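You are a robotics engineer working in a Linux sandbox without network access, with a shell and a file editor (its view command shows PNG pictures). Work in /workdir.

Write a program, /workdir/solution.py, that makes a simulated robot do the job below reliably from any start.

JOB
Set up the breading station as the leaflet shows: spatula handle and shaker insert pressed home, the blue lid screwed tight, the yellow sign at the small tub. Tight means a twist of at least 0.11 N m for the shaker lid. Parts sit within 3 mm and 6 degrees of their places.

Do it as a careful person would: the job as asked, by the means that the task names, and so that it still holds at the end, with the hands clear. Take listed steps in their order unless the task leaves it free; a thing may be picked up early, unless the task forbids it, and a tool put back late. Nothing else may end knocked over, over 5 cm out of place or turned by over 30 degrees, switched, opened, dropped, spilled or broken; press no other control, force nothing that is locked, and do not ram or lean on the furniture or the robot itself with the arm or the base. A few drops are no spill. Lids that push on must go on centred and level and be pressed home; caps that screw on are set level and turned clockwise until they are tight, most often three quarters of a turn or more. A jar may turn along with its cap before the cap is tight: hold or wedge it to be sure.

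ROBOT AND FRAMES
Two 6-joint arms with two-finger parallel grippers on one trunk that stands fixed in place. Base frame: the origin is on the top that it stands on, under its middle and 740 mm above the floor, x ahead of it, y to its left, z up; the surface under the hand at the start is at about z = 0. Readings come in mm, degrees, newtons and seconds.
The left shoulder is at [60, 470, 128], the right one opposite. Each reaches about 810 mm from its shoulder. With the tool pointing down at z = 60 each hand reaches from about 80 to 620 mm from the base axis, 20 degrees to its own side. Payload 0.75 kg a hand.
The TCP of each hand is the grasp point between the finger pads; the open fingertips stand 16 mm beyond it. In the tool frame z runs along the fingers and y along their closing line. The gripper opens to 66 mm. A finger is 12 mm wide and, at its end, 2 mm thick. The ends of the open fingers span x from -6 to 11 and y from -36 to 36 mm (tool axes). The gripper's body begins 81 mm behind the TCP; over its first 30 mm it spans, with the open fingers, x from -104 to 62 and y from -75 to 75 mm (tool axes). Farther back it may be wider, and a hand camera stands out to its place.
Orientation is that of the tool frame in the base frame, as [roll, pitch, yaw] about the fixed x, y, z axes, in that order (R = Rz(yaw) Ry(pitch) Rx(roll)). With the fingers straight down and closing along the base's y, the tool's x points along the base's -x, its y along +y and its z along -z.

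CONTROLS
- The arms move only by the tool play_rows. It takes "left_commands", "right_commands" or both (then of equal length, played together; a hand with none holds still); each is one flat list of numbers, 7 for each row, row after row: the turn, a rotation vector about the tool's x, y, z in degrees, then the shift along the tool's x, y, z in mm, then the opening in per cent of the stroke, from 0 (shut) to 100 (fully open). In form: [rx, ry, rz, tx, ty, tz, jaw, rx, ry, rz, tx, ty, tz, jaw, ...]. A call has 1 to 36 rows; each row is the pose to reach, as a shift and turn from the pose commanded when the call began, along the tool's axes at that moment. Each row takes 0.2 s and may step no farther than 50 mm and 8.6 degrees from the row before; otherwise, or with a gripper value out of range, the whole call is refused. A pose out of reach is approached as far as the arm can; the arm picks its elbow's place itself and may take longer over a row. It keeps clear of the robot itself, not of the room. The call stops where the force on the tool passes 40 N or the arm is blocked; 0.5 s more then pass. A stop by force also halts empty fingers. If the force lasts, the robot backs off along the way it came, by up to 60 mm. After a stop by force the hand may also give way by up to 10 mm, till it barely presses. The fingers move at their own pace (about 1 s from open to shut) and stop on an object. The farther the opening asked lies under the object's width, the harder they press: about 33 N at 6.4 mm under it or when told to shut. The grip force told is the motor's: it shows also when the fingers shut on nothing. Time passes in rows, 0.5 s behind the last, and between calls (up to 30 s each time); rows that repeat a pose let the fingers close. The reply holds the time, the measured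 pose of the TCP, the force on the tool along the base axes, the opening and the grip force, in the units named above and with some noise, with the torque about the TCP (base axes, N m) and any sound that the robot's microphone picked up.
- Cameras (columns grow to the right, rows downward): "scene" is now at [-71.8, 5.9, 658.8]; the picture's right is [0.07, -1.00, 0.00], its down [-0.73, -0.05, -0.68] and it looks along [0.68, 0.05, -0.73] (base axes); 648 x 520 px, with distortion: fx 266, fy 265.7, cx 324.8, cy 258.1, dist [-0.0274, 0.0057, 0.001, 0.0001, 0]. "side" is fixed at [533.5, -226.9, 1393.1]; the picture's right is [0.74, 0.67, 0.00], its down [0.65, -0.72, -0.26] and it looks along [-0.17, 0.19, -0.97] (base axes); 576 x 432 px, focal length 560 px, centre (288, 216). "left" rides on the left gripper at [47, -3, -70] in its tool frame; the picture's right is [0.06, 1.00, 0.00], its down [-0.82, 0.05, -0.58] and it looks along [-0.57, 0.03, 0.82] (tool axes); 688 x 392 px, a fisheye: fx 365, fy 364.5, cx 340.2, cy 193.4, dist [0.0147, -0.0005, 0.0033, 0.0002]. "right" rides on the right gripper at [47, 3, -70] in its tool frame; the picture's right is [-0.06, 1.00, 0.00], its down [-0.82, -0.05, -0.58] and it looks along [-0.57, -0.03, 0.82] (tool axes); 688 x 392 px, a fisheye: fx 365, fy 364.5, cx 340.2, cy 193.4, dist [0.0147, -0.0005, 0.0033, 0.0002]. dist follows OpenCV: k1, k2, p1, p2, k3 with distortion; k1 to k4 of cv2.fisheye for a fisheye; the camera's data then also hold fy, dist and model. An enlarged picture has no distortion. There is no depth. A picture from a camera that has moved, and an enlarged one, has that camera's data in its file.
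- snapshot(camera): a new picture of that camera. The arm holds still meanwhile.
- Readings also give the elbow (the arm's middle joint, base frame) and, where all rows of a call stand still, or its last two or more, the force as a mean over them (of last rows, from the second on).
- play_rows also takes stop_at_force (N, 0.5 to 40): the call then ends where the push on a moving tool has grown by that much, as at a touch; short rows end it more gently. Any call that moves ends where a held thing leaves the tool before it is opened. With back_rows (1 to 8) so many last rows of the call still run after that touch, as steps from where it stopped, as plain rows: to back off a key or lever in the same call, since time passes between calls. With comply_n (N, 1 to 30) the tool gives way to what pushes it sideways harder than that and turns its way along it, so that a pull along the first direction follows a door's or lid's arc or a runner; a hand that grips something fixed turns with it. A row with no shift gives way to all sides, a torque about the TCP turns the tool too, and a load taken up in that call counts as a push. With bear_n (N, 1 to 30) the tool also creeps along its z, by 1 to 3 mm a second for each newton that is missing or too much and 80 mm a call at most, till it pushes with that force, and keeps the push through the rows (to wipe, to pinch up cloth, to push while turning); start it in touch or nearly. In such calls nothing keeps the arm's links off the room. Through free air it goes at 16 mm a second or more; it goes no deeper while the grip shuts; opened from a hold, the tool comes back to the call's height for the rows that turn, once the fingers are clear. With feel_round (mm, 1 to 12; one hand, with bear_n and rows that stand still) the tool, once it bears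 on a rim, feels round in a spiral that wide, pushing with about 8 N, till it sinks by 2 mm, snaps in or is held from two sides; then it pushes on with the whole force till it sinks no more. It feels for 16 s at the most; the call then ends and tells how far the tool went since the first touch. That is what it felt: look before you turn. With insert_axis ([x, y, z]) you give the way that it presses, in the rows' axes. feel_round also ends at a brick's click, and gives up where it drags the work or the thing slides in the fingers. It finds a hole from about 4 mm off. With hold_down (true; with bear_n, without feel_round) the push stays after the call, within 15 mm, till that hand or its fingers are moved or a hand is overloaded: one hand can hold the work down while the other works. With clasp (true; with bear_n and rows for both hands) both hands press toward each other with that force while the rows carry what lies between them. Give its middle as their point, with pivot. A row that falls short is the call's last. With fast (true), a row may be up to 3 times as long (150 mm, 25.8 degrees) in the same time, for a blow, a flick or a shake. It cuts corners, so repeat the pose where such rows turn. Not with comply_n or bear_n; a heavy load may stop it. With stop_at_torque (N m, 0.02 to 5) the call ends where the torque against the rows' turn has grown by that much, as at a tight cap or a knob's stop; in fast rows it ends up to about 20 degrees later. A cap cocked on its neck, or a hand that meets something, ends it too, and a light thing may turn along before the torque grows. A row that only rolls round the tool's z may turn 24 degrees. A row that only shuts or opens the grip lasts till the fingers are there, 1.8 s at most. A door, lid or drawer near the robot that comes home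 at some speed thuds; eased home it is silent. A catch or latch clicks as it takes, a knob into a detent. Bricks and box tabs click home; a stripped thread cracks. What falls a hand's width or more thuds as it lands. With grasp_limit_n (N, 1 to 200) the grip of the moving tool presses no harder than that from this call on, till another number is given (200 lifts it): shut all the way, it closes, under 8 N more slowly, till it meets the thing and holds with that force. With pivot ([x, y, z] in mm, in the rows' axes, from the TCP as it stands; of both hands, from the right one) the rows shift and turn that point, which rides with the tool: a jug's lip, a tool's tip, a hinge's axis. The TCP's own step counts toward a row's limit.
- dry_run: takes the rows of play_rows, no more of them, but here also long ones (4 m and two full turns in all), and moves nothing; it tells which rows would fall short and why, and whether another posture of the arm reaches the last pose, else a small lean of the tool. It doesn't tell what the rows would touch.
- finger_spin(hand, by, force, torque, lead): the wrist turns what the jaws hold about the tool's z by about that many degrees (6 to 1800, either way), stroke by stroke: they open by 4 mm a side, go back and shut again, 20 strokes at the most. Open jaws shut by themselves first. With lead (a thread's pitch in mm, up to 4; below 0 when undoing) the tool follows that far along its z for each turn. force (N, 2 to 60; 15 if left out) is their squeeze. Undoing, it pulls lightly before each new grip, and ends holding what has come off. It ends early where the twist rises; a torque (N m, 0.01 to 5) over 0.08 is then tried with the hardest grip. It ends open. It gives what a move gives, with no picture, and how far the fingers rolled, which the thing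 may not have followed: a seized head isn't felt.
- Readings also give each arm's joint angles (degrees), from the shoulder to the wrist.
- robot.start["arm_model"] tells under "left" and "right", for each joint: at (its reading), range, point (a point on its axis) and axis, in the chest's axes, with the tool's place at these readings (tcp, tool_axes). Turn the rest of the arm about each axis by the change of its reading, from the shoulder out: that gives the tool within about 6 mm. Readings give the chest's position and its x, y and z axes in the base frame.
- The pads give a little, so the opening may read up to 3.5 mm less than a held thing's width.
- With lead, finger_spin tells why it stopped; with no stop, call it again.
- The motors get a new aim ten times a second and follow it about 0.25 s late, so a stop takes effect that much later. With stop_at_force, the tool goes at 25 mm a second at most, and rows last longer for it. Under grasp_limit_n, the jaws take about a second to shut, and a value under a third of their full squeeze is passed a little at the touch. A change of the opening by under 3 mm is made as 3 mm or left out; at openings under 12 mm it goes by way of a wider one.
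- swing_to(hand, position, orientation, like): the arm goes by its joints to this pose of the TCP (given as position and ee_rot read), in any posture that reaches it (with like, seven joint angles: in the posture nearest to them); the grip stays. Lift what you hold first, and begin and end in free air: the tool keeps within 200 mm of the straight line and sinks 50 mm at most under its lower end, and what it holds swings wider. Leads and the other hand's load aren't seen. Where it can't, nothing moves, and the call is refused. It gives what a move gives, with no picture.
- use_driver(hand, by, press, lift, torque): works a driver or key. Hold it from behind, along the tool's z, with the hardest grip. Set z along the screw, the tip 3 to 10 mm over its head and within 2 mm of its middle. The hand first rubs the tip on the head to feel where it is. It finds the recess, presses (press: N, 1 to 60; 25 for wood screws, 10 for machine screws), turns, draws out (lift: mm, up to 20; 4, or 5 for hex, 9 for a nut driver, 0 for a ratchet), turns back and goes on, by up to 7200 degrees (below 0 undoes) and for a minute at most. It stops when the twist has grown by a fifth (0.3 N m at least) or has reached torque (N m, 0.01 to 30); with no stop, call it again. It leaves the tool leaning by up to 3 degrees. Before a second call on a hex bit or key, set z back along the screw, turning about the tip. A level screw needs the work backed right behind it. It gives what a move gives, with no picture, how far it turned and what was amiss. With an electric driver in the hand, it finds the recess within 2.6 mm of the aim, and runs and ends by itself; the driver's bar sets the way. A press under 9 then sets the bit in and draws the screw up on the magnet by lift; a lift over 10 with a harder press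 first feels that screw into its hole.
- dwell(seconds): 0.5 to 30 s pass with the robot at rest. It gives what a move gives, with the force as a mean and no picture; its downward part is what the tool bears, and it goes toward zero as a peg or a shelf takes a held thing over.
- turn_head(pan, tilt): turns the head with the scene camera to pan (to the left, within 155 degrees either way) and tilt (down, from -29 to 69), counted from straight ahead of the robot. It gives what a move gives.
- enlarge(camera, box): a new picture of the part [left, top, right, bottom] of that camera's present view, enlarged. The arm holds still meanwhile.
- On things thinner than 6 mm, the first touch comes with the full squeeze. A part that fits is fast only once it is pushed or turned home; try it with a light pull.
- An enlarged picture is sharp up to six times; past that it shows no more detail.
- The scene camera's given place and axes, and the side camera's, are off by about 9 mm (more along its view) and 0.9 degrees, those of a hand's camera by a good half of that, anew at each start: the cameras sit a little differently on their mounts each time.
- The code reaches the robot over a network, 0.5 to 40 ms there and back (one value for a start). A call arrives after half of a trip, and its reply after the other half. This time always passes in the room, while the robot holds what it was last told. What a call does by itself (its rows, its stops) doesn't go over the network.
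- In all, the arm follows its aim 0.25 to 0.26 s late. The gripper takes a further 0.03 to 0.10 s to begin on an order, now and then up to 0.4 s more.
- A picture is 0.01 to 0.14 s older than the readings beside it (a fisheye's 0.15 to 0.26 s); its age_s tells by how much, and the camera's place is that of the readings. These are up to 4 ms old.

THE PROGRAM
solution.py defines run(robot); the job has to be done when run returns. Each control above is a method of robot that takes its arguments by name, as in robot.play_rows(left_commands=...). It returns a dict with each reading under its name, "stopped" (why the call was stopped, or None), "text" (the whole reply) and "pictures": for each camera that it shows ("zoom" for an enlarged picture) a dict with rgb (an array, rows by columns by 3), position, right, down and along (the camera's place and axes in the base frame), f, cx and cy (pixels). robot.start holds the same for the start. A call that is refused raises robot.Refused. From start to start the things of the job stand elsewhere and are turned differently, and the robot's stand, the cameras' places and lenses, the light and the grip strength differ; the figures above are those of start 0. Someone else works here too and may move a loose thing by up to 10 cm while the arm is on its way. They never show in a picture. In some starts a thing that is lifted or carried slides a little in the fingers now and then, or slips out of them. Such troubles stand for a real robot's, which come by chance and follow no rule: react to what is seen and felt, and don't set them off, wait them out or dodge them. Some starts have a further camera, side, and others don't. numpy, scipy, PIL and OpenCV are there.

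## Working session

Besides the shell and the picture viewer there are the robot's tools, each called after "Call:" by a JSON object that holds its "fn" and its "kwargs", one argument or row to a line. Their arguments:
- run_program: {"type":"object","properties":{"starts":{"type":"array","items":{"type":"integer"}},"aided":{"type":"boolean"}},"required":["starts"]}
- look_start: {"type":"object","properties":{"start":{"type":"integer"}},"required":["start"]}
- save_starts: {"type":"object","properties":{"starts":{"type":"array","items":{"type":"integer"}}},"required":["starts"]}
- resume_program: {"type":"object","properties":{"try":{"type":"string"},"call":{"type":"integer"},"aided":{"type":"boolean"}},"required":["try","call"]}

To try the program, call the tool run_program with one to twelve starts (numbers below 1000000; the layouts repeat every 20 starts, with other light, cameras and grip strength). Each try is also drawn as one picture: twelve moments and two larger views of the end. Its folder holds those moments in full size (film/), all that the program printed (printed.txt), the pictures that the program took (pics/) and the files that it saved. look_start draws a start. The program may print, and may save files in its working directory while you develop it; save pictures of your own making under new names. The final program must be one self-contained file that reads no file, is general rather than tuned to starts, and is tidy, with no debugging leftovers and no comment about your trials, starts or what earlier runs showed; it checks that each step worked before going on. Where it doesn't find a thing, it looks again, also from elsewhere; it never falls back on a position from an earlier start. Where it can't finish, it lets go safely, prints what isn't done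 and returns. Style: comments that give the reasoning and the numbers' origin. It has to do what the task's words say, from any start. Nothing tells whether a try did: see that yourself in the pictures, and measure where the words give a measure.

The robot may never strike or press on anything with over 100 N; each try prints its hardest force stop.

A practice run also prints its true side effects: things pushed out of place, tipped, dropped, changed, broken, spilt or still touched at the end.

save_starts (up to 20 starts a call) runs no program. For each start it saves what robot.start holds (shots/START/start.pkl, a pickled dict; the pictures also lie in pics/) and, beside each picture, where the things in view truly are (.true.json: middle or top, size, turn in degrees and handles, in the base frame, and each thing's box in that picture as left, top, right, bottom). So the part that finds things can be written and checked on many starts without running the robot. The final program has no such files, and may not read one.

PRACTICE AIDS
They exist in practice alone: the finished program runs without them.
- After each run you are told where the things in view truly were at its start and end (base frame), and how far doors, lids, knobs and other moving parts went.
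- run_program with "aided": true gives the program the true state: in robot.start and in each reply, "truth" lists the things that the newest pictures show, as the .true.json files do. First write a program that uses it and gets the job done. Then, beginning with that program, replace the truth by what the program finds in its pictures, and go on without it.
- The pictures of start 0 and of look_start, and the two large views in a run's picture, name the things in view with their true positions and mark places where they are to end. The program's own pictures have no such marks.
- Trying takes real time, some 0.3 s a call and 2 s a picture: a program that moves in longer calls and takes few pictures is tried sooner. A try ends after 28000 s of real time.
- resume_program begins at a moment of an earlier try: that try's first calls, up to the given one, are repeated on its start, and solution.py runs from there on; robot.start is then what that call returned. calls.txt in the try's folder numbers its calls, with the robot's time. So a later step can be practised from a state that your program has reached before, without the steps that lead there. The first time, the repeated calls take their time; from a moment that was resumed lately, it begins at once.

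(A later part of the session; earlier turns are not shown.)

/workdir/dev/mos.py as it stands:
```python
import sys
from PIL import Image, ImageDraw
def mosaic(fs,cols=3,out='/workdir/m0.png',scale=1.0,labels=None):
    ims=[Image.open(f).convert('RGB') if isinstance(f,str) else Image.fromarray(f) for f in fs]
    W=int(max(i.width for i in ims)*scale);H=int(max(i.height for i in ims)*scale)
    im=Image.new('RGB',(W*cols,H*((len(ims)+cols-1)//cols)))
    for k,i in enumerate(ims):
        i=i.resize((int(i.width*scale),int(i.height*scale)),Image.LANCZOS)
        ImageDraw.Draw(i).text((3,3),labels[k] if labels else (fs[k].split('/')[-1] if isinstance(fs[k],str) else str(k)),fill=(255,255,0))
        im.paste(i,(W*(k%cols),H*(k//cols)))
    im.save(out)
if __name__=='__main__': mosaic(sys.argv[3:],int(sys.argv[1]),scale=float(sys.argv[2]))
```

```bash
cd /workdir && cat src/i_job.py dev/hooks.py dev/build.sh dev/lg.sh dev/lib.py
```

```text
# ---------------------------------------------------------------------------------------------
# The job, in the leaflet's order.
# ---------------------------------------------------------------------------------------------

class Seat:
    """Where a part belongs: on which base, where its foot lies there, how deep it goes in, and by how much it
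    may be off as it enters (the gap round it and the chamfers that lead it in)."""

    def __init__(self, base, foot, depth, play):
        self.base, self.local, self.depth, self.play = base, pose(foot), depth, play


def on_board(name, play):
    x, y, _, _, top, _ = HOLDERS[name]
    return Seat("board", (x, y, BOARD_TOP), top - BOARD_TOP, play)


SEATS = {
    "spatula head": on_board("spatula head", 2.6),
    "spatula handle": Seat("spatula head", (0, 0, 55), 20, 1.2),
    "shaker": on_board("shaker", 2.8),
    "insert": Seat("shaker", (0, 0, 82.6), 8, 1.5),
    "lid": Seat("shaker", (0, 0, 72), 21, 2.0),
    "small tub": on_board("small tub", 4.0),
    "large tub": on_board("large tub", 4.0),
    "sifter": Seat("large tub", (0, 0, 3), 47, 4.0),
    "yellow sign": on_board("yellow sign", 2.5),
    "orange sign": on_board("orange sign", 2.5),
}
CARGO = {"utensil tray": ["sifter", "shaker", "lid", "insert", "spatula head", "spatula handle"],
         "tub tray": ["large tub", "small tub", "yellow sign", "orange sign"]}


class Job:
    def __init__(self, robot):
        self.cell = Cell(robot)
        self.belief, self.planner, self.arms = self.cell.belief, Planner(self.cell), self.cell.arms

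    # ----- Moving about

    def travel(self, arm, joints):
        stopped = arm.follow(self.planner.route(arm, joints), 30.0 if arm.load else 45.0)
        if stopped:
            raise Trouble(f"the {arm.name} arm was stopped on its way: {stopped}")

    def slide(self, arm, goal, step=15.0, **options):
        stopped = arm.follow(arm.line(goal), step, **options)
        if stopped:
            raise Trouble(f"the {arm.name} hand was stopped: {stopped}")

    @staticmethod
    def resting(arm):
        """Beside its shoulder an arm hides nothing and is in nobody's way."""
        side = np.sign(arm.model.shoulder[1])
        return arm.joints_for(tool_down(arm.model.shoulder + [110, 130 * side, 150], 40 * side))

    def rest(self, arm):
        if np.abs(arm.joints - self.resting(arm)).max() > 10:
            self.travel(arm, self.resting(arm))

    # ----- Getting to know the place

    def clear_view(self):
        """Nothing is known yet, so the hands draw in and up, well over the tallest part (174 mm), before they swing aside."""
        for arm in self.arms.values():
            out = (arm.tool[:3, 3] - arm.model.shoulder) * [1, 1, 0]
            high = arm.model.shoulder * [1, 1, 0] + unit(out) * min(np.linalg.norm(out), 400) + 280 * Z
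            arm.jaw = STROKE
            arm.follow([arm.joints_for(pose(high, arm.tool[:3, :3])), self.resting(arm)], 45.0)
        self.cell.call("turn_head", pan=5, tilt=58)

    def find_all(self):
        cell = self.cell
        for name in ("board", "leaflet"):
            picture = cell.picture("scene")
            found = cell.seek(picture, name, WORK_MIDDLE, 450)
            if found is None:
                raise Trouble(f"the {name} is not to be seen")
            cell.enter(picture, name, found[1])
            if name == "board":
                cell.look("scene", [name], cell.corners(name, 10))
        trays = list(STANDS)
        while trays:
            rough = cell.seek(cell.picture("scene"), trays[0], WORK_MIDDLE, 650)
            if rough is None:
                raise Trouble("a tray is not to be seen")
            picture = cell.picture("scene", apply(rough[1], block(260, 350, 0, 60)))
            # From afar the trays look alike, and so do their ends; the stands and what stands in them tell.
            options = []
            for tray, flip in itertools.product(trays, (0, 180)):
                quality, place = cell.try_at(picture, tray, rough[1] @ pose(rotation=Z * flip), 5, 2)
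                filled = np.mean([self.stand_for(picture, name, tray, place)[0] for name in CARGO[tray] if name in IN_STANDS])
                note(f"      {tray} {flip}: {quality:.2f} {filled:.2f}")  #DBG
                options.append((quality + filled / 2, tray, place))
            _, tray, place = max(options, key=lambda option: option[0])
            trays.remove(tray)
            cell.enter(picture, tray, place)
            for name in CARGO[tray]:
                if name in IN_STANDS:
                    stand = self.stand_for(picture, name, tray, self.belief.pose(tray))[1]
                    self.belief.put(name, Frame(tray, stand), scatter_of(1.2, 1.2, 0.6, 1.5, 1.5, 2))
                    self.belief.hang(name, None)
                    if cell.observe(picture, name) is not False:
                        continue
                    self.belief.forget(name)
                found = cell.seek(picture, name, self.belief.pose(tray)[:3, 3], 190, tries=3)
                if found:
                    cell.enter(picture, name, self.facing(name, found[1], self.belief.pose(tray)))

    def stand_for(self, picture, name, tray, place):
        """Of a tray's stands that fit a thing, the one that shows its colour best: (how well, the thing's pose on the tray)."""
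        fitting = [pose((x, y, TRAY_FLOOR)) for x, y, width, _, _, wall in STANDS[tray] if abs(width - 2 * wall - 2 * THINGS[name].high[0]) < 5]
        return max(((self.cell.colour_at(picture, name, place @ stand), stand) for stand in fitting), key=lambda option: option[0])

    @staticmethod
    def facing(name, place, like):
        """Of the poses that look the same, the one that is turned most like another."""
        off = yaw_of(inverse(like) @ place)
        return place @ pose(rotation=Z * (wrap(off, THINGS[name].period or 1e-6) - off))

    def calibrate(self, arm):
        """Three views of known things in different postures tell the arm's errors to a few millimetres."""
        side, board = np.sign(arm.model.shoulder[1]), self.belief.pose("board")[:3, 3]
        tray = min(STANDS, key=lambda name: np.linalg.norm(self.belief.pose(name)[:3, 3] - arm.model.shoulder))
        for target, yaw, dip, distance, marks in ((board, -70, 42, 460, ["board"]), (board, -105, 35, 470, ["board"]),
                                                  (self.belief.pose(tray)[:3, 3], -25, 65, 360, [tray, *CARGO[tray][:2]])):
            self.travel(arm, arm.joints_for(self.planner.aimed(arm, target, yaw * side, dip, distance)))
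            self.cell.look(arm.name, [arm.name, *marks])
            self.cell.look("scene", [arm.name], self.fingers(arm))
            note_state(self)  #DBG

    @staticmethod
    def fingers(arm):
        return apply(arm.tool, block(40, arm.opening + 50, -45, TIP + 10))

    # ----- Taking a thing

    def landmarks(self, name):
        """The two standing things nearest to a thing."""
        others = [other for other in self.belief.things() if other not in (name, "leaflet")
                  and not any(self.belief.rides_on(other, hand) for hand in self.arms)]
        return sorted(others, key=lambda other: least_gap(self.belief.blocks([name]), self.belief.blocks([other]), 300))[:2]

    def take(self, arm, name, grasp):
        """Takes a thing from where it stands, or from the other hand."""
        arm.jaw = grasp.opening
        self.travel(arm, arm.joints_for(self.belief.pose(name) @ grasp.pose @ BACK))
        self.belief.loosen(name, scatter_of(1.5, 1.5, 0.2, 0.3, 0.3, 1.5))
        seen = [self.cell.look("scene", [name, arm.name], np.r_[self.cell.corners(name, 8), self.fingers(arm)])[name],
                self.cell.look(arm.name, [name, *self.landmarks(name)])[name]]
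        note_state(self, name, arm)  #DBG
        if not any(seen):
            raise Trouble(f"the {name} is not where it was")
        goal = self.belief.pose(name) @ grasp.pose
        stopped = arm.follow([arm.joints_for(goal @ pose((0, 0, -depth))) for depth in (36, 18, 0)], 15.0)
        if stopped:
            raise Trouble(f"the {arm.name} hand was stopped: {stopped}")
        arm.settle_at(goal, 1.0, grasp.pad)
        reply = arm.grip(0)
        note(f"   gripped {name}: {arm.opening} {reply[arm.name + '_gripper_force']}")  #DBG
        if abs(arm.opening - grasp.width + 1.5) > 4:
            raise Trouble(f"the fingers did not get the {name}")
        # The pads centre it between them and square it to their faces; along them it stays where it was.
        self.belief.hang(name, arm.name)
        lever = carried(self.belief.frames[name].local[:3, 3] - grasp.pad)
        self.belief.loosen(name, lever @ scatter_of(1, 3, 1, 4, 2, 4) @ lever.T)
        self.belief.assume(name, arm.name, inverse(grasp.pose), lever @ scatter_of(9, 0.7, 9, 1.5, 15, 1.5) @ lever.T)
        arm.grasp = grasp

    def let_go(self, arm, opening):
        arm.grip(opening)
        self.slide(arm, arm.tool @ BACK)

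    def rise_for(self, name):
        """How far a thing has to be lifted to be clear of all round it."""
        obstacles, blocks = self.planner.obstacles(but=[name]), self.belief.blocks([name])
        return next((rise for rise in range(20, 90, 5) if least_gap(blocks + Z * rise, obstacles) > 15), 90)

    def may_have_slid(self, arm, amount=1.0):
        """A held thing can slide along the pads and turn about their closing line."""
        lever = carried(self.belief.frames[arm.load].local[:3, 3] - arm.grasp.pad)
        self.belief.loosen(arm.load, amount ** 2 * lever @ scatter_of(2, 0.3, 2, 0.7, 3, 0.7) @ lever.T)

    # ----- Setting a thing in its seat

    def seat_pose(self, name, spin=0.0):
        return self.belief.pose(SEATS[name].base) @ SEATS[name].local @ pose(rotation=Z * spin)

    def mouth(self, name):
        """Points round the opening that a part goes into, and round the part's foot just above it."""
        seat, size = SEATS[name], THINGS[name].high[:2] * 2
        return apply(self.seat_pose(name), block(*(size + 3), seat.depth + 1, seat.depth + 14))

    def inspect(self, name, cameras, arm=None):
        """Looks at a part and its seat. True if any camera saw the part."""
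        base, seen = SEATS[name].base, []
        around = np.r_[self.cell.corners(name, 8), self.mouth(name) + 25 * unit(self.mouth(name) - self.mouth(name).mean(0))]
        marks = [name, base] if base == "board" else [name, base, "board"]
        for camera in cameras:
            own = arm is not None and camera == arm.name
            seen.append(self.cell.look(camera, marks[1:] + marks[:1] if camera != "scene" else marks, None if own else around)[name])
        note_state(self, name, arm)  #DBG
        return any(seen)

    def miss(self, name, spin):
        """Shift and turn from the part's pose to its pose in the seat."""
        return difference(self.belief.pose(name), self.seat_pose(name, spin))

    def tool_for(self, arm, spin, height):
        return shifted(self.seat_pose(arm.load, spin), Z * height) @ inverse(self.belief.frames[arm.load].local)

    def line_up(self, arm, spin):
        """Brings the held part to just above its seat, checked by sight. Returns the cameras that see it there."""
        name, other = arm.load, self.cell.other(arm)
        seat = SEATS[name]
        self.travel(arm, arm.joints_for(self.tool_for(arm, spin, seat.depth + 22)))
        cameras = ["scene", arm.name]
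        if seat.play < 3.5:
            outlook = self.planner.outlook(other, self.mouth(name))
            if outlook is not None:
                other.jaw = STROKE
                self.travel(other, outlook)
                self.cell.look(other.name, ["board"])
                cameras.append(other.name)
        self.may_have_slid(arm)
        if not self.inspect(name, cameras, arm):
            raise Trouble(f"the {name} is not seen in the fingers")
        for attempt in range(5):
            goal, miss = self.tool_for(arm, spin, seat.depth + 4), self.miss(name, spin)
            foot = self.belief.frames[name].local[:3, 3]
            if attempt == 0 or np.linalg.norm(miss[3:5 if THINGS[name].period == 0 else 6]) > 1.5:
                self.slide(arm, goal, 8.0)
            arm.settle_at(shifted(self.seat_pose(name, spin), Z * (seat.depth + 4)) @ inverse(self.belief.frames[name].local), seat.play / 4, foot)
            self.may_have_slid(arm, 0.3)
            self.inspect(name, cameras, arm)
            miss = self.miss(name, spin)
            note(f"   lined up {name}: {miss.round(1)}")  #DBG
            if np.linalg.norm(miss[:2]) < seat.play / 2.5 and np.linalg.norm(miss[3:5 if THINGS[name].period == 0 else 6]) < 2.5:
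                break
        return cameras

    def height(self, name):
        return -self.miss(name, 0)[2]

    def set_down(self, arm, spin):
        name = arm.load
        seat = SEATS[name]
        cameras = self.line_up(arm, spin)
        checkpoint(self, f"lined up {name}", spin=spin, cameras=cameras)  #DBG
        self.lower(arm, spin, cameras)

    def track_board(self):
        """The board is light and slides when a part rubs on it."""
        self.belief.loosen("board", scatter_of(6, 6, 0, 0, 0, 2))
        return self.cell.look("scene", ["board"], self.cell.corners("board", 15))["board"]

    def jolted(self, name):
        """The board is light and slides when a part rubs on it; a held part may have slid too."""
        self.belief.loosen("board", scatter_of(1.5, 1.5, 0, 0, 0, 0.6))

    def lower(self, arm, spin, cameras):
        name = arm.load
        seat = SEATS[name]
        def rep(text): note(f"   {text} {name}: {self.miss(name, spin).round(1)}")  #DBG
        def see():
            self.jolted(name); self.may_have_slid(arm, 0.7); self.inspect(name, cameras, arm); rep("seen")
        if "tub" in name or name == "sifter":
            arm.follow(arm.line(self.tool_for(arm, spin, 3)), 8.0, touching=True); rep("lowered")
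            arm.bear(2); rep("bore")
        else:
            arm.bear(5, feel_round=3); rep("felt")
        see()
        if name in ("spatula handle", "insert"):
            for force in (15, 28):
                arm.bear(force, 10); rep(f"bore {force}"); see()
        self.belief.hang(name, seat.base)
        self.let_go(arm, arm.grasp.release)
        self.belief.loosen(name, scatter_of(1, 1, 3, 1.5, 1.5, 1.5)); self.jolted(name)
        self.inspect(name, cameras, arm)
        rep("RESULT")

    def bring(self, name):
        rise = self.rise_for(name)
        (arm, grasp), second, spin = self.planner.transfer(name, self.seat_pose(name), (rise, SEATS[name].depth + 22), "sign" in name)
        self.rest(self.cell.other(arm))
        self.take(arm, name, grasp)
        self.slide(arm, shifted(arm.tool, Z * rise))
        if second:
            taker, grasp, meeting = second
            self.travel(arm, arm.joints_for(meeting @ inverse(self.belief.frames[name].local)))
            self.may_have_slid(arm)
            self.cell.look("scene", [name, arm.name], np.r_[self.cell.corners(name, 15), self.fingers(arm)])
            self.cell.look(arm.name, [name])
            self.take(taker, name, grasp)
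            self.let_go(arm, arm.grasp.opening)
            arm = taker
        self.set_down(arm, spin)

    def run(self):
        self.clear_view()
        self.find_all()
        for arm in self.arms.values():
            self.calibrate(arm)
            self.rest(arm)
        for name in SEATS:
            checkpoint(self, f"before {name}")  #DBG
            try:
                self.bring(name)
            except Trouble as trouble:
                note(f"TROUBLE {trouble}"); return
        for arm in self.arms.values():
            self.rest(arm)


def run(robot):
    Job(robot).run()


# ---- development hooks (not in the final program)
import os as _os, time as _time, pickle as _pickle
class Dev:
    log = None; t0 = _time.process_time(); pending = None; count = 0; truth = {}; now = 0.0; save = True; keep = []
def note(text):
    if Dev.log is None: Dev.log = open('log.txt', 'w', buffering=1)
    Dev.log.write(f"{Dev.now:6.1f} {_time.process_time() - Dev.t0:5.1f} {text}\n")
def flush_picture():
    if Dev.pending is not None and Dev.save:
        name, im = Dev.pending
        _os.makedirs('over', exist_ok=True); cv2.imwrite(f'over/{name}.jpg', im[..., ::-1], [cv2.IMWRITE_JPEG_QUALITY, 88])
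    Dev.pending = None
def note_picture(cell, camera, picture):
    flush_picture(); Dev.count += 1
    if Dev.save: _os.makedirs('raw', exist_ok=True); cv2.imwrite(f'raw/{Dev.count:03d}_{camera}.jpg', picture.rgb[..., ::-1], [cv2.IMWRITE_JPEG_QUALITY, 96])
    Dev.pending = (f"{Dev.count:03d}_{camera}", np.ascontiguousarray(cv2.LUT(picture.rgb, (255 * (np.arange(256) / 255.) ** 0.7).astype(np.uint8))))
    note(f"   picture {Dev.count} {camera} f {picture.focal[0]:.0f}")
def note_match(cell, picture, name, found, place):
    if found is None or not found.count: note(f"      {name}: not in view"); return
    w = cell.belief.pose('view')[:3, :3]
    note(f"      {name}: q {found.quality:.2f} n {found.count} sur {found.surprise:.0f} step {(w @ found.step[:3]).round(1)} {(w @ found.step[3:]).round(1)}")
    px = found.outline.lay(moved(place, found.step))[0]
    for p, o, wt in zip(px, found.offsets, found.weight):
        colour = ((0, 255, 0) if abs(o) < 1 and wt > 0 else (255, 0, 255)) if found.quality >= GOOD_MATCH else (255, 0, 0)
        cv2.circle(Dev.pending[1], tuple(np.rint(p * 4).astype(int)), 3, colour, -1, cv2.LINE_AA, 2)
TRUE={'breading board':'board','small breading tub':'small tub','mayo sign':'yellow sign','large breading tub':'large tub','crumbs sign':'orange sign','crumb sifter':'sifter','spatula head':'spatula head','herb shaker':'shaker','spatula handle':'spatula handle','shaker insert':'insert','shaker lid':'lid','utensil tray':'utensil tray','tub tray':'tub tray','breading station leaflet':'leaflet'}
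class Logged:
    def __init__(s, robot):
        s.r = robot; s.start = robot.start; s.Refused = robot.Refused; s.calls = 0; s.file = open('calls.pkl', 'wb'); s.keep('start', {}, robot.start)
    def keep(s, name, k, r):
        Dev.now = r.get('time', Dev.now)
        for t in r.get('truth', []): Dev.truth[TRUE.get(t['name'])] = dict(t, when=Dev.now)
        _pickle.dump((name, k, {**r, 'pictures': {c: {a: b for a, b in d.items() if a != 'rgb'} for c, d in r.get('pictures', {}).items()}}), s.file); s.file.flush()
    def __getattr__(s, name):
        f = getattr(s.r, name)
        def g(**k):
            s.calls += 1
            r = f(**k); s.keep(name, k, r)
            if name not in ('snapshot', 'enlarge', 'dwell'):
                h = k.get('hand') or ('left' if 'left_commands' in k else 'right')
                usual = ('left_', 'right_', 'chest', 'head pan', 'time', 'truth')
                extra = [l for l in r['text'].split('\n') if l and not l.startswith(usual) and 'joints allow' not in l]
                note(f"         #{s.calls} {name} {h[0]} {len(k.get(h + '_commands', [])) // 7} { {a: (np.round(b, 2).tolist()) for a, b in k.items() if 'commands' not in a and a != 'hand'} or ''} F{r[h + '_force']} T{r[h + '_wrist_torque']} w{r[h + '_grip_width']} {r['stopped'] or ''} {' | '.join(extra)[:400]}")
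            return r
        return g
def note_state(job, name=None, arm=None):
    b = job.belief; o = []
    for a in job.arms.values():
        if arm in (None, a): o.append(f"{a.name} sd {np.sqrt(np.diag(b.scatter(a.name, 'board'))).round(1)} zeros {a.linkage.zeros.round(1)}")
    if name:
        base = SEATS[name].base if arm is None or arm.load == name or b.frames[name].parent == SEATS[name].base else arm.name
        o = [f"{name} vs {base} sd {np.sqrt(np.diag(b.scatter(name, base))).round(2)}"]
        if arm is not None and arm.load == name: o.append(f"slid {difference(inverse(arm.grasp.pose) , b.frames[name].local).round(1)}")
        t, tb = Dev.truth.get(name), Dev.truth.get('board')
        if t and tb:
            B = flat_pose(*tb['centre'][:2], 0, tb['yaw']) @ inverse(b.pose('board')); P = B @ b.pose(name)
            o.append(f"truth-est {(np.array(t['centre']) - apply(P, THINGS[name].middle)).round(1)} yaw {wrap(t['yaw'] - yaw_of(P), THINGS[name].period or 1e-3):.0f} tilt {t['tilt']}/{tilt_of(P):.0f} age {Dev.now - t['when']:.0f}")
    note('      STATE ' + '; '.join(o))
def _plain(x):
    return {k: v for k, v in vars(x).items() if isinstance(v, (np.ndarray, float, int, str, list, tuple, bool, type(None), np.floating))}
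def checkpoint(job, label, **extra):
    b = job.belief
    state = dict(frames={n: (f.parent, f.local) for n, f in b.frames.items() if isinstance(f, Frame)}, slots=b.slots, cov=b.covariance, extra=extra, count=Dev.count, truth=Dev.truth,
                 lenses={n: vars(l) for n, l in job.cell.lenses.items()}, job=_plain(job),
                 arms={n: (_plain(a), _plain(a.linkage), _plain(a.linkage.true), _plain(a.model), _plain(a.grasp) if getattr(a, 'grasp', None) else None) for n, a in job.arms.items()})
    calls = job.cell.robot.calls
    _pickle.dump(state, open(f"cp_{label.replace(' ', '_')}.pkl", 'wb'))
    note(f"=== CHECKPOINT {label} call {calls}")
def restore(robot, path):
    state = _pickle.load(open(path, 'rb'))
    first = _pickle.load(open('/workdir/shots/0/start.pkl', 'rb'))
    now = robot.start; robot.start = first; job = Job(robot); robot.start = now; b = job.belief
    b.slots, b.covariance = state['slots'], state['cov']
    for n, (p, l) in state['frames'].items(): b.frames[n] = Frame(p, l)
    for n, v in state['lenses'].items(): vars(job.cell.lenses[n]).update(v)
    vars(job).update(state['job'])
    for n, (a, l, t, m, g) in state['arms'].items():
        arm = job.arms[n]; vars(arm).update(a); vars(arm.linkage).update(l); vars(arm.linkage.true).update(t); vars(arm.model).update(m)
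        if g: arm.grasp = copy.copy(GRASPS['lid'][0]); vars(arm.grasp).update(g)
    Dev.count, Dev.truth = state['count'], state['truth']
    return job, state['extra']
_run = run
def run(robot):
    import traceback
    try:
        experiment(Logged(robot))
    except Exception:
        note(traceback.format_exc()); print(traceback.format_exc()[-600:])
    flush_picture(); print('cpu', round(_time.process_time() - Dev.t0), 'pictures', Dev.count)
def experiment(robot):
    _run(robot)
#!/bin/bash
# build.sh [experiment.py] -> development solution.py ; build.sh final -> clean one
cd /workdir
if [ "$1" = final ]; then cat src/*.py | grep -v '#DBG$' > solution.py
else (echo 'import os as _o; _o.environ["OMP_NUM_THREADS"]=_o.environ["OPENBLAS_NUM_THREADS"]="1"'; cat src/*.py dev/hooks.py $1; echo 'cv2.setNumThreads(1)') > solution.py; fi
python3 -c "import ast;ast.parse(open('solution.py').read())" && wc -l solution.py
#!/bin/bash
# lg.sh run [from-regex] [to-regex] : compact log
f=/workdir/runs/$1/log.txt
awk -v a="${2:-.}" -v b="${3:-NEVERMATCH}" '$0~a{p=1} p{print} p&&$0~b&&n++>=0{exit}' $f | sed -E 's/^ *([0-9]+)\.[0-9] +[0-9.]+ +/\1 /; s/  +/ /g; s/\[ /[/g; s/ \]/]/g; s/ \| stopped in row.*//; s/stopped in row [0-9]+ \((left|right) hand\)//; s/; the commanded pose is now the measured one//; s/the (left|right) tool went since the first touch/went/; s/.insert_axis.: \[[^]]*\],? ?//; s/play_rows //' | cut -c1-${W:-230}
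import os
os.environ['OMP_NUM_THREADS']=os.environ['OPENBLAS_NUM_THREADS']='1'
import pickle,sys,time,json,glob
for f in sorted(glob.glob('/workdir/src/*.py')): exec(compile(open(f).read(),f,'exec'))
sys.path.insert(0,'/workdir/dev')
from mos import mosaic
np.set_printoptions(suppress=True,linewidth=190,precision=2)
TRUE={'breading board':'board','small breading tub':'small tub','mayo sign':'yellow sign','large breading tub':'large tub','crumbs sign':'orange sign','crumb sifter':'sifter','spatula head':'spatula head','herb shaker':'shaker','spatula handle':'spatula handle','shaker insert':'insert','shaker lid':'lid','utensil tray':'utensil tray','tub tray':'tub tray','breading station leaflet':'leaflet'}
def truth_of(start):
    tr={}
    for f in glob.glob(f'/workdir/shots/{start%20}/pics/*.true.json'):
        for t in json.load(open(f))['things']:
            if t['name'] in TRUE: tr[TRUE[t['name']]]=flat_pose(*t['centre'][:2],t['foot_top_z'][0],t['yaw'])
    return tr
def draw(rgb,ms,k=2):
    im=np.ascontiguousarray((255*(rgb/255.)**0.7).astype(np.uint8)); im=cv2.resize(im,None,fx=k,fy=k,interpolation=cv2.INTER_CUBIC)
    for m,place in ms:
        px,n,_=m.outline.lay(place)
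        for p,o,w in zip(px,m.offsets,m.weight):
            cv2.circle(im,tuple(np.rint((p*k+(k-1)/2)*4).astype(int)),5,(0,255,0) if abs(o)<1 and w>0 else (255,0,255),-1,cv2.LINE_AA,2)
    return im
def calls(p):
    f=open(p,'rb'); o=[]
    while True:
        try: o.append(pickle.load(f))
        except EOFError: return o
```

View /workdir/start0/pics/000_scene.png

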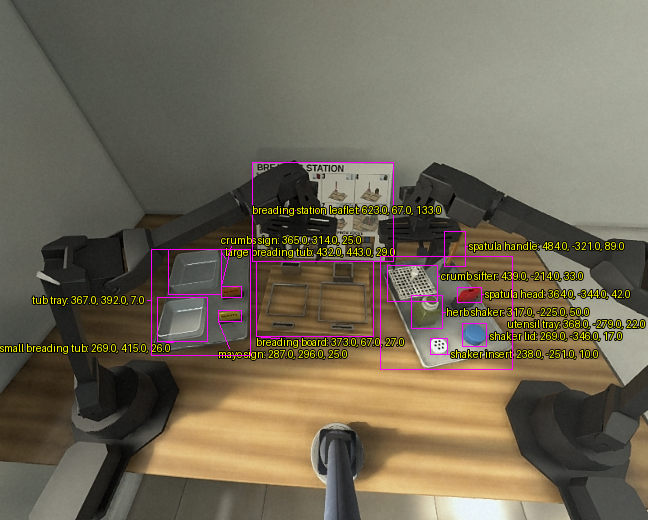

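```bash
cd /workdir && ls runs runs/012_start0 | head -60; ls exp; cat exp/e3.py; cat dev/t11.py; cat shots/0/pics/000_scene.true.json | head -c 4000
```

```text
runs:
002_start1
003_start9
004_start0
005_start0
005_start12
005_start17
005_start9
006_start13
006_start2
007_start5
008_start0
008_start1
008_start11
008_start12
008_start15
008_start17
008_start18
008_start2
008_start3
008_start4
008_start7
008_start9
009_start0
009_start17
009_start9
010_start17
011_start17
012_start0
012_start12
012_start17
012_start9
013_start9
014_start9

runs/012_start0:
calls.pkl
calls.txt
cp_before_insert.pkl
cp_before_large_tub.pkl
cp_before_lid.pkl
cp_before_shaker.pkl
cp_before_small_tub.pkl
cp_before_spatula_handle.pkl
cp_before_spatula_head.pkl
cp_lined_up_insert.pkl
cp_lined_up_lid.pkl
cp_lined_up_shaker.pkl
cp_lined_up_small_tub.pkl
cp_lined_up_spatula_handle.pkl
cp_lined_up_spatula_head.pkl
film
film.png
log.txt
over
pics
printed.txt
raw
solution.py
e1.py
e2.py
e3.py
def experiment(robot):
    job, ex = restore(robot, '/workdir/runs/012_start9/cp_lined_up_spatula_head.pkl')
    arm = job.arms['right']; name = arm.load; spin = ex['spin']; cams = ex['cameras']; seat = SEATS[name]; b = job.belief
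    def rep(t): note(f"@ {t}: {job.miss(name, spin).round(1)} F {last()}")
    def last(): return ''
    def look():
        job.track_board(); job.may_have_slid(arm); job.inspect(name, cams, arm)
    def up():
        c = arm.command.copy()
        arm.follow(arm.line(shifted(arm.tool, Z * (seat.depth + 14 - job.height(name)))), 8.0, touching=True)
        note(f"@ cmd error {(arm.command_for(arm.joints, arm.heading) - arm.command).round(2)}")
        arm.resync(); look()
        job.slide(arm, job.tool_for(arm, spin, seat.depth + 4), 8.0)
        arm.settle_at(job.tool_for(arm, spin, seat.depth + 4), 0.9, b.frames[name].local[:3, 3]); rep('hover')
    def guided():
        for k in range(9):
            h = job.height(name)
            if h < 1: break
            step = min(9, h + 1.5)
            arm.follow(arm.line(job.tool_for(arm, spin, h - step)), 5.0, touching=True); rep('  step')
            if h - job.height(name) < step - 4: rep('  blocked'); break
            arm.resync()
    def comply():
        arm.play([arm.command] * 25, bear_n=6, insert_axis=arm.downward(), comply_n=1.5); rep('  bore')
        arm.bear(1, comply_n=1.5); arm.resync()
    def plain():
        arm.play([arm.command] * 20, bear_n=6, insert_axis=arm.downward()); rep('  bore')
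        arm.bear(1, comply_n=1.5); arm.resync()
    def feel():
        r = arm.play([arm.command] * 5, bear_n=12, insert_axis=arm.downward(), feel_round=2)
        if not r['stopped']: arm.bear(1, comply_n=1.5); arm.resync()
    for k in range(3):
        for f in (guided, comply, plain, feel):
            b0, t0 = b.pose('board'), Dev.now
            f(); rep(f.__name__); t = Dev.now - t0; look()
            note(f"@ ===== {f.__name__} {t:.0f}s {job.miss(name, spin).round(1)} board {difference(b0, b.pose('board'))[[0, 1, 5]].round(1)}")
            up()
exec(open('/workdir/dev/lib.py').read()); exec(open('/workdir/dev/hooks.py').read()); os.makedirs('/tmp/w',exist_ok=True); os.chdir('/tmp/w')
class Fake:
    def __init__(s,st): s.start=st
SE={n:('board',pose((h[0],h[1],12)),h[4]-12) for n,h in HOLDERS.items()}
SE.update({'spatula handle':('spatula head',pose((0,0,55)),20),'insert':('shaker',pose((0,0,82.6)),8),'lid':('shaker',pose((0,0,72)),21),'sifter':('large tub',pose((0,0,3)),47)})
def show(arm,g,T):
    t=T@g.pose; return f"{arm.name[0]} w{g.width:.0f} at{apply(g.pose,g.pad).round().astype(int).tolist()} lean{np.degrees(np.arccos(-t[2,2])):.0f} q{arm.joints_for(t).round().astype(int).tolist()}"
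for s in [int(a) for a in sys.argv[1:]]:
    c=Cell(Fake(pickle.load(open(f'/workdir/shots/{s}/start.pkl','rb')))); P=Planner(c); b=c.belief
    tr=truth_of(s); tr.setdefault('leaflet',flat_pose(623,-33,0,-90))
    for n,T in tr.items(): b.put(n,Frame(None,T),np.eye(6))
    print('==',s,tr['board'][:2,3])
    for n in ['spatula head','spatula handle','shaker','insert','lid','large tub','small tub','sifter','yellow sign','orange sign']:
        seat=b.pose(SE[n][0])@SE[n][1]; t=time.process_time()
        try:
            first,second,spin=P.transfer(n,seat,(55 if 'spat' in n else 25,SE[n][2]+15),'sign' in n)
            last=second or first
            print(f' {n[:9]:9} {time.process_time()-t:.1f}s',show(*first,b.pose(n)),'->',(f'MEET {second[2][:3,3]} {yaw_of(second[2]):.0f} ->' if second else ''),show(*last[:2],seat@pose(rotation=Z*spin)),spin)
        except Trouble as e: print(' ',e)
        b.put(n,Frame(None,seat),np.eye(6))
{"time_s": 0.0, "things": [{"name": "breading board", "centre": [373.0, 67.0, 27.0], "size": [310.0, 230.0, 54.0], "yaw": -90.0, "tilt": 0, "foot_top_z": [0.0, 54.0], "box": [256, 261, 373, 336]}, {"name": "small breading tub", "centre": [269.0, 415.0, 26.0], "size": [105.0, 105.0, 44.0], "yaw": -77.0, "tilt": 0, "foot_top_z": [4.0, 48.0], "box": [157, 297, 207, 341]}, {"name": "mayo sign", "centre": [287.0, 296.0, 25.0], "size": [50.0, 5.0, 42.0], "yaw": -77.0, "tilt": 0, "foot_top_z": [4.0, 46.0], "box": [218, 310, 241, 321]}, {"name": "large breading tub", "centre": [432.0, 443.0, 29.0], "size": [130.0, 130.0, 50.0], "yaw": -77.0, "tilt": 0, "foot_top_z": [4.0, 54.0], "box": [168, 249, 221, 294]}, {"name": "crumbs sign", "centre": [365.0, 314.0, 25.0], "size": [50.0, 5.0, 42.0], "yaw": -77.0, "tilt": 0, "foot_top_z": [4.0, 46.0], "box": [221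, 286, 241, 297]}, {"name": "crumb sifter", "centre": [439.0, -214.0, 33.0], "size": [112.0, 112.0, 58.0], "yaw": -75.0, "tilt": 0, "foot_top_z": [4.0, 62.0], "box": [387, 265, 437, 301]}, {"name": "spatula head", "centre": [364.0, -344.0, 42.0], "size": [48.0, 12.0, 75.0], "yaw": -75.0, "tilt": 0, "foot_top_z": [4.0, 79.0], "box": [457, 287, 481, 302]}, {"name": "herb shaker", "centre": [317.0, -225.0, 50.0], "size": [50.0, 50.0, 91.0], "yaw": -75.0, "tilt": 0, "foot_top_z": [4.0, 95.0], "box": [411, 295, 442, 328]}, {"name": "spatula handle", "centre": [484.0, -321.0, 89.0], "size": [14.0, 6.0, 170.0], "yaw": -75.0, "tilt": 2, "foot_top_z": [4.0, 174.0], "box": [444, 231, 465, 266]}, {"name": "shaker insert", "centre": [238.0, -251.0, 10.0], "size": [39.0, 39.0, 11.0], "yaw": -75.0, "tilt": 0, "foot_top_z": [4.0, 15.0], "box": [430, 338, 447, 354]}, {"name": "shaker lid", "centre": [269.0, -346.0, 17.0], "size": [49.0, 49.0, 25.0], "yaw": -75.0, "tilt": 0, "foot_top_z": [4.0, 29.0], "box": [462, 323, 486, 346]}, {"name": "utensil tray", "centre": [368.0, -279.0, 22.0], "size": [240.0, 330.0, 44.0], "yaw": -75.0, "tilt": 0, "foot_top_z": [0.0, 44.0], "box": [380, 256, 512, 369]}, {"name": "breading station leaflet", "centre": [623.0, 67.0, 133.0], "size": [420.0, 193.0, 265.0], "yaw": -90.0, "tilt": 0, "foot_top_z": [0.0, 265.0], "box": [252, 162, 393, 261]}, {"name": "tub tray", "centre": [367.0, 392.0, 7.0], "size": [240.0, 330.0, 14.0], "yaw": -77.0, "tilt": 0, "foot_top_z": [0.0, 14.0], "box": [151, 249, 250, 355]}]}
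```

```bash
cd /workdir && W=200 dev/lg.sh 012_start0 "CHECKPOINT lined up spatula handle" "CHECKPOINT before shaker" | grep -v "picture\|lag " | head -50; W=200 dev/lg.sh 012_start0 "CHECKPOINT lined up insert" "CHECKPOINT before small" | grep -v "picture\|lag \|nudge\|settle" | head -120
```

```text
223 === CHECKPOINT lined up spatula handle call 162
228 #163 l 5 {'bear_n': 5, 'feel_round': 3} F[-1.2, 0.3, 1.6] T[0.23, -0.04, 0.12] w4.8 : it sank and bears again, or is held from two sides went: [0.5, 0.9, -14.5]
228 felt spatula handle: [0. -0.2 -3.8 1.2 -1. -0.4]
229 spatula handle: q 0.68 n 196 sur 0 step [0.1 -0. -0.4] [0. -0.1 0.1]
229 spatula head: q 0.81 n 132 sur 0 step [0.4 -0.1 0.] [-0. -0. 0.]
229 board: q 0.83 n 112 sur 1 step [-0.5 0.1 -0.] [-0. 0. -0.1]
229 spatula head: q 0.78 n 72 sur 2 step [0.2 0.6 -0.2] [-0. -0. -0.1]
229 board: q 0.75 n 247 sur 1 step [-0. -0.1 0.] [0. -0. 0.]
229 spatula handle: q 0.81 n 124 sur 0 step [-0.1 -0.1 -0.1] [0. 0.1 -0.1]
229 spatula head: q 0.66 n 166 sur 0 step [0.2 -0.1 -0.1] [0. -0.1 -0.1]
229 board: q 0.80 n 148 sur 3 step [-0.3 -0. 0.1] [0. -0. 0.2]
229 spatula handle: q 0.86 n 260 sur 1 step [0.2 0. 0.2] [0. -0.2 0.1]
229 STATE spatula handle vs spatula head sd [0.28 0.18 0.47 0.19 0.2 0.28]; slid [0.2 -0.3 0.7 0.3 -0.8 0.6]; truth-est [-0.3 1.1 -1.9] yaw 1 tilt 2/2 age 0
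229 seen spatula handle: [0.1 -0.4 -3.5 1.1 -1. -0.6]
233 #168 l 10 {'bear_n': 15, } F[-0.7, 3.6, 16.7] T[0.02, 0.34, -0.18] w4.8 heard: snap
233 bore 15 spatula handle: [-3.9 5. -1.4 3.3 0.2 -0.6]
234 spatula handle: q 0.68 n 196 sur 13 step [-0.5 5.3 2.5] [5.6 0.6 0.4]
234 spatula head: q 0.80 n 137 sur 4 step [3.5 -0.2 0.] [0. 0.1 -0.4]
234 board: q 0.59 n 130 sur 2 step [-0.2 -0.3 -0.1] [-0. 0. 0.2]
234 spatula head: q 0.73 n 74 sur 3 step [-0.9 0.2 -0.] [-0. -0. 0.1]
234 board: q 0.64 n 260 sur 3 step [-0.6 0.1 0.4] [0. 0.1 -0.1]
234 spatula handle: q 0.63 n 125 sur 3 step [0.2 -0.1 -0.6] [-0. 0.4 -0.3]
234 spatula head: q 0.54 n 165 sur 1 step [0.5 -0.1 0.1] [-0. 0.1 -0.]
234 board: q 0.55 n 154 sur 1 step [0.1 -0.1 -0.] [-0.1 -0.1 0.]
234 spatula handle: q 0.72 n 260 sur 5 step [-0.5 -0. -0.5] [-0. 0.5 0.1]
234 STATE spatula handle vs spatula head sd [0.28 0.22 0.49 0.19 0.19 0.3]; slid [-1.1 0.7 -4.5 -0.4 -6.3 -0.4]; truth-est [2.1 0.9 -1.8] yaw 1 tilt 2/3 age 0
234 seen spatula handle: [-0.4 -0.5 -2.5 -2.2 -1. -0.9]
238 #173 l 10 {'bear_n': 28, } F[-0.8, 1.1, 19.5] T[-0.2, 0.34, -0.26] w4.8 
238 bore 28 spatula handle: [-1. 3.6 18.8 -1.1 -0.6 -0.5]
239 spatula handle: q 0.41 n 159 sur 8 step [-0.1 5.1 0.4] [1.2 0.1 0.1]
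239 spatula head: q 0.75 n 105 sur 0 step [0.7 0.5 0.] [0. 0. -0.1]
239 board: q 0.45 n 198 sur 1 step [-0.1 -0.4 -0.] [-0. 0. 0.1]
239 spatula head: q 0.67 n 67 sur 1 step [-0.3 0.2 -0.1] [-0. 0. 0.]
239 board: q 0.65 n 260 sur 2 step [-0.2 0.1 0.3] [0. 0.1 -0.]
239 spatula handle: q 0.84 n 122 sur 2 step [-0.6 1.8 -0.] [0.8 0.5 0.3]
239 spatula head: q 0.48 n 153 sur 0 step [-0.2 -0. -0.1] [-0. 0. 0.]
239 board: q 0.57 n 153 sur 1 step [0.1 -0.1 -0.1] [-0.1 -0.1 0.]
239 spatula handle: q 0.70 n 260 sur 2 step [-0.4 1. 0.1] [0.4 -0. -0.1]
239 STATE spatula handle vs spatula head sd [1.43 0.3 1.39 0.24 1.03 0.31]; slid [-2.1 1.3 -7.1 -0.6 -7.5 -0.9]; truth-est [2.2 2.8 19.4] yaw 0 tilt 2/3 age 0
239 seen spatula handle: [-0.1 1.2 18.7 -2.3 -1.1 -0.6]
242 #178 l 2 F[2.1, -0.4, 15.2] T[-0.19, 0.23, -0.21] w14.0 
244 #179 l 4 F[9.5, -3.5, -5.2] T[-0.01, -0.09, 0.2] w14.0 
245 spatula handle: q 0.74 n 196 sur 15 step [0.5 3.3 4.] [-3.8 3.1 1.3]
245 spatula head: q 0.65 n 172 sur 8 step [-4.2 -1.2 -0.1] [0. -0.1 0.2]
245 board: q 0.89 n 155 sur 13 step [-0.5 -0.8 0.] [0.1 0. -0.2]
245 spatula head: q 0.59 n 161 sur 4 step [-0. 0.6 -0.7] [-0. 0. 0.]
245 board: q 0.70 n 260 sur 2 step [0. -0.5 0.2] [-0.1 -0. 0.]
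245 spatula handle: q 0.56 n 37 sur 9 step [-2.4 -0.6 4.7] [0.4 -1.4 0.8]
245 spatula head: q 0.56 n 160 sur 2 step [0.6 0.2 0.4] [0. -0.1 -0.1]
245 board: q 0.81 n 146 sur 1 step [-0.1 -0.2 -0.2] [-0.1 0. -0.]
376 === CHECKPOINT lined up insert call 267
395 #268 r 5 {'bear_n': 5, 'feel_round': 3} F[5.5, 4.5, 10.6] T[0.11, 0.18, 0.22] w37.8 went: [0.2, 0.0, -0.4]
395 felt insert: [-1. -1. -1.1 -0.9 0.2 0.3]
397 insert: q 0.64 n 116 sur 0 step [-0. -0.2 0.4] [-1.1 0.1 -0.]
397 shaker: q 0.73 n 140 sur 1 step [0.4 -0. 0.] [-0.1 0. 0.3]
397 board: q 0.85 n 260 sur 1 step [0. 0.4 -0.] [0. 0. -0.2]
397 shaker: q 0.48 n 72 sur 0 step [0.2 -0.1 0.] [0. -0. -0.1]
397 board: q 0.71 n 260 sur 0 step [-0.1 0. 0.] [-0. 0. -0.]
397 insert: q 0.64 n 260 sur 0 step [0.1 0.1 -0.3] [-0.1 0. 0.]
397 shaker: q 0.72 n 215 sur 0 step [0.3 -0. -0.3] [-0. 0. 0.]
397 board: not in view
397 insert: q 0.67 n 260 sur 6 step [-0.2 -0.1 0.4] [-1.9 0.2 -0.1]
397 STATE insert vs shaker sd [0.18 0.17 0.18 0.26 0.25 1.09]; slid [-1.2 -0.1 -2.8 -0.2 -4.3 0.5]; truth-est [-1.5 -0.2 0.2] yaw -0 tilt 1/2 age 0
397 seen insert: [-0.8 -0.5 -1.6 2.1 -0. 0.6]
400 #273 r 10 {'bear_n': 15, } F[2.2, 2.1, 18.1] T[-0.14, 0.29, 0.01] w37.8 
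400 bore 15 insert: [-1.4 -1.1 -1.2 1.3 0.6 0.7]
402 insert: q 0.69 n 120 sur 0 step [-0. 0.3 0.4] [0.7 0.2 0.]
402 shaker: q 0.76 n 131 sur 1 step [0.9 0.4 0.] [-0.1 0. 0.1]
402 board: q 0.85 n 260 sur 3 step [-0.4 -0.1 -0.1] [0.1 0. -0.1]
402 shaker: q 0.46 n 69 sur 0 step [0.1 -0. 0.] [0. -0. -0.1]
402 board: q 0.67 n 260 sur 1 step [-0.3 -0.2 0.1] [-0. 0.1 0.]
402 insert: q 0.65 n 260 sur 1 step [0.1 -0.1 -0.4] [-0.1 -0. 0.]
402 shaker: q 0.70 n 207 sur 1 step [0.4 -0.1 -0.2] [0. 0.1 0.]
402 board: not in view
402 insert: q 0.66 n 260 sur 2 step [-0.2 0. 0.2] [-0.8 -0. -0.]
402 STATE insert vs shaker sd [0.18 0.17 0.18 0.26 0.25 1.1]; slid [-1. -0. -2.9 -0. -4.4 0.5]; truth-est [-0.5 0.6 -0.7] yaw -0 tilt 1/1 age 0
402 seen insert: [-0.8 -0.8 -1.4 1.4 0.5 0.7]
406 #278 r 10 {'bear_n': 28, } F[0.7, -2.2, 31.2] T[-0.23, 0.63, 0.25] w37.8 heard: snap
406 bore 28 insert: [-0.9 -1.9 -0.1 -0.3 1.1 0.7]
407 insert: q 0.66 n 122 sur 0 step [-0. 0.1 0.7] [-0.4 0.2 -0.]
407 shaker: q 0.72 n 106 sur 1 step [0.7 1.2 0.] [-0.1 0. 0.1]
407 board: q 0.84 n 260 sur 13 step [-0.7 -0.8 -0.1] [0.1 0. -0.1]
407 shaker: q 0.54 n 66 sur 1 step [-0.1 0.6 0.1] [0. -0. -0.]
407 board: q 0.59 n 260 sur 3 step [-0.2 -0.6 -0.3] [-0.1 0. 0.1]
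407 insert: q 0.66 n 260 sur 3 step [0.1 -0.4 -0.4] [-0.1 -0. -0.]
407 shaker: q 0.66 n 195 sur 1 step [0.2 0.1 -0.4] [0. 0. -0.]
407 board: not in view
407 insert: q 0.71 n 260 sur 7 step [-0.2 -0.1 0.6] [-1.7 0.5 -0.1]
407 STATE insert vs shaker sd [0.18 0.17 0.18 0.27 0.25 1.11]; slid [-1. -0.1 -3.5 0.5 -6.6 1.]; truth-est [-0.2 1.5 -0.1] yaw -0 tilt 1/2 age 0
407 seen insert: [-0.5 -0.7 -0.8 1.9 0.4 1.1]
409 #283 r 2 F[2.8, 2.3, 15.3] T[0.07, 0.29, 0.12] w49.4 
411 #284 r 4 F[10.3, 16.1, 4.3] T[0.27, -0.2, -0.52] w49.6 
412 insert: q 0.20 n 185 sur 4 step [-0.7 3.1 -3.1] [0.2 -0.1 0.2]
412 shaker: q 0.14 n 154 sur 1 step [-0.3 -1.8 0.] [0. 0. -0.3]
412 board: q 0.47 n 260 sur 8 step [-3.9 -0.1 -0.1] [0. 0. -0.7]
412 shaker: q 0.07 n 85 sur 0 step [-0.2 -0. -0.] [-0. 0. -0.]
412 board: q 0.25 n 260 sur 1 step [-0.4 0. 0.1] [-0. 0. -0.1]
412 insert: q 0.16 n 260 sur 1 step [0.2 0.6 -2.1] [-0.2 -0.1 -0.]
412 shaker: q 0.33 n 163 sur 2 step [0.1 -0.5 0.7] [-0.1 0. 0.1]
412 board: not in view
412 insert: q 0.53 n 260 sur 6 step [0.2 0. -2.6] [3.2 1.1 0.1]
412 STATE insert vs shaker sd [0.89 0.55 0.6 0.46 0.34 1.79]; truth-est [-1.2 -5.7 3.4] yaw 0 tilt 4/2 age 0
412 RESULT insert: [-0.7 -0.6 1.7 -1.2 -0.7 1.]
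412 === CHECKPOINT before lid call 288
412 plan lid: 262 picks 92 places, direct 1.8
412 route left via 0; ends 40 40
420 #289 l 18 F[6.3, 3.3, 4.8] T[0.01, -0.16, -0.09] w65.6 
422 #290 l 7 F[4.0, 3.3, 5.4] T[0.02, -0.13, -0.12] w65.6 
422 route right via 1; ends 7 24
427 #291 r 18 F[9.1, 7.7, -2.7] T[0.09, -0.1, -0.15] w65.6 
430 #292 r 11 F[4.7, 4.5, -1.8] T[0.15, -0.13, -0.13] w65.6 
431 lid: q 0.82 n 121 sur 1 step [1. -0.4 -0.1] [-0.1 0.1 0.]
431 right: q 0.75 n 39 sur 2 step [-1. -0.3 -0.3] [-0.2 0.1 0.1]
431 lid: q 0.91 n 146 sur 10 step [-1.3 1.4 -0.7] [0.2 0.1 -0.1]
431 utensil tray: q 0.80 n 215 sur 2 step [0.5 -1.4 0.4] [-0.2 -0. 0.2]
431 sifter: not in view
431 STATE lid vs right sd [0.32 0.35 0.37 0.81 0.36 1.18]; truth-est [3.1 14.4 1.5] yaw 0 tilt 0/0 age 0
433 #296 r 5 F[0.7, 2.2, 4.2] T[-0.04, 0.15, 0.03] w65.6 
435 #297 r 2 F[1.9, 2.8, 3.4] T[0.07, 0.12, 0.05] w47.2 
435 gripped lid: 47.2 32.6
436 #298 r 2 F[-1.3, -1.4, -7.1] T[0.09, -0.18, -0.06] w47.2 
436 route right via 1; ends 18 23
440 #299 r 16 F[-8.9, -7.9, -2.2] T[-0.15, -0.06, 0.14] w47.2 
443 #300 r 15 F[-11.2, -11.4, -2.6] T[-0.15, -0.09, 0.16] w47.2 
443 route left via 0; ends 40 40
448 #301 l 16 F[-9.9, -0.7, -4.6] T[0.09, 0.16, 0.03] w65.6 
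450 #302 l 9 F[-12.8, 3.8, -2.2] T[0.12, 0.13, -0.02] w65.6 
451 board: q 0.51 n 260 sur 1 step [-0.1 -0.8 0.4] [-0.1 -0. 0.2]
451 lid: q 0.81 n 97 sur 1 step [0.2 0.8 0.7] [2.3 0.6 -0.1]
451 shaker: q 0.10 n 159 sur 0 step [0. 0.4 -0.] [-0. -0. 0.]
451 board: q 0.40 n 260 sur 3 step [-0.4 0. -0.1] [0.1 0. -0.1]
451 shaker: not in view
451 board: q 0.23 n 243 sur 0 step [-0.5 0.3 0.4] [0.1 0.1 -0.]
451 lid: q 0.90 n 210 sur 1 step [-0.5 -0. -0.5] [-0. 0. -0.1]
451 shaker: q 0.32 n 127 sur 1 step [-0.6 -0.1 -0.1] [0. 0. -0.1]
451 board: not in view
451 lid: q 0.82 n 260 sur 20 step [-0.4 0.2 -0.1] [-2.6 -0.2 -0.]
451 STATE lid vs shaker sd [0.53 0.52 0.46 0.26 0.22 1.15]; slid [-0.3 -0.4 -1.5 0.2 -0.6 0.3]; truth-est [0.2 14.7 0.8] yaw -0 tilt 1/0 age 0
454 #308 r 3 F[0.5, 2.3, 3.9] T[-0.14, 0.1, -0.03] w47.2 
455 #309 r 2 F[1.4, 1.8, 3.9] T[-0.16, 0.15, -0.06] w47.2 
456 #310 r 3 F[-6.7, -5.9, -1.4] T[-0.16, 0.03, 0.11] w47.2 
458 #311 r 3 F[8.7, 10.1, -0.1] T[0.06, -0.07, -0.13] w47.2 
458 #312 r 2 F[11.0, 12.3, 0.4] T[-0.03, 0.0, -0.12] w47.2 
459 lid: q 0.87 n 94 sur 0 step [0.1 -0.1 0.1] [-0. 0.1 0.1]
459 shaker: q 0.09 n 155 sur 1 step [-0.1 -0.5 -0.] [0. -0. -0.1]
459 board: q 0.36 n 260 sur 3 step [-0.4 0.1 -0.1] [0.1 0. -0.2]
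459 shaker: not in view
459 board: q 0.23 n 251 sur 0 step [-0.3 0. 0.2] [0. 0. 0.1]
459 lid: q 0.89 n 210 sur 0 step [-0.1 -0.1 0.] [0. 0. 0.]
459 shaker: q 0.36 n 160 sur 8 step [-0.2 -0.8 1.7] [-0.1 -0. -0.1]
459 board: not in view
459 lid: q 0.86 n 260 sur 1 step [0.2 0.1 0.1] [-0.2 -0.2 -0.]
459 STATE lid vs shaker sd [0.51 0.48 0.43 0.22 0.21 0.97]; slid [-0.4 -0.4 -1.8 0.2 -0.8 0.2]; truth-est [0.4 14.6 0.4] yaw 0 tilt 1/0 age 0
459 lined up lid: [0.9 -0.1 -24.2 0.2 -0.1 -0.3]
462 #317 r 3 F[-1.0, -0.4, -6.0] T[0.1, -0.12, 0.07] w47.2 
464 #318 r 5 F[-11.7, -10.0, -2.8] T[0.04, -0.08, -0.13] w47.2 
465 lid: q 0.85 n 94 sur 0 step [0.1 0.1 -0.] [0.1 0. 0.1]
465 shaker: q 0.08 n 158 sur 1 step [-0.1 -0.4 -0.] [0. -0. -0.1]
465 board: q 0.37 n 260 sur 3 step [-0.4 0. -0.1] [0.1 0. -0.2]
465 shaker: not in view
465 board: q 0.22 n 255 sur 0 step [0. -0. -0.] [0. -0. 0.1]
465 lid: q 0.88 n 210 sur 0 step [-0.1 -0.2 0.] [0. 0. 0.]
465 shaker: q 0.29 n 137 sur 0 step [-0.3 -0.2 0.2] [-0. 0. -0.1]
465 board: not in view
465 lid: q 0.84 n 260 sur 1 step [0. 0. 0.3] [-0.3 -0.1 0.]
465 STATE lid vs shaker sd [0.51 0.46 0.41 0.21 0.21 0.86]; slid [-0.4 -0.4 -1.9 0.3 -0.9 0.1]; truth-est [0.3 14.7 0.7] yaw 0 tilt 1/0 age 0
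465 lined up lid: [-0.2 -0. -24.8 0.2 0.1 -0.3]
465 === CHECKPOINT lined up lid call 322
484 #323 r 5 {'bear_n': 5, 'feel_round': 3} F[4.5, 5.8, 11.9] T[-0.17, 0.33, 0.16] w47.2 went: [0.8, 1.8, -1.1]
484 felt lid: [-4.5 -5.6 -20.9 -1.9 1.2 0.4]
```

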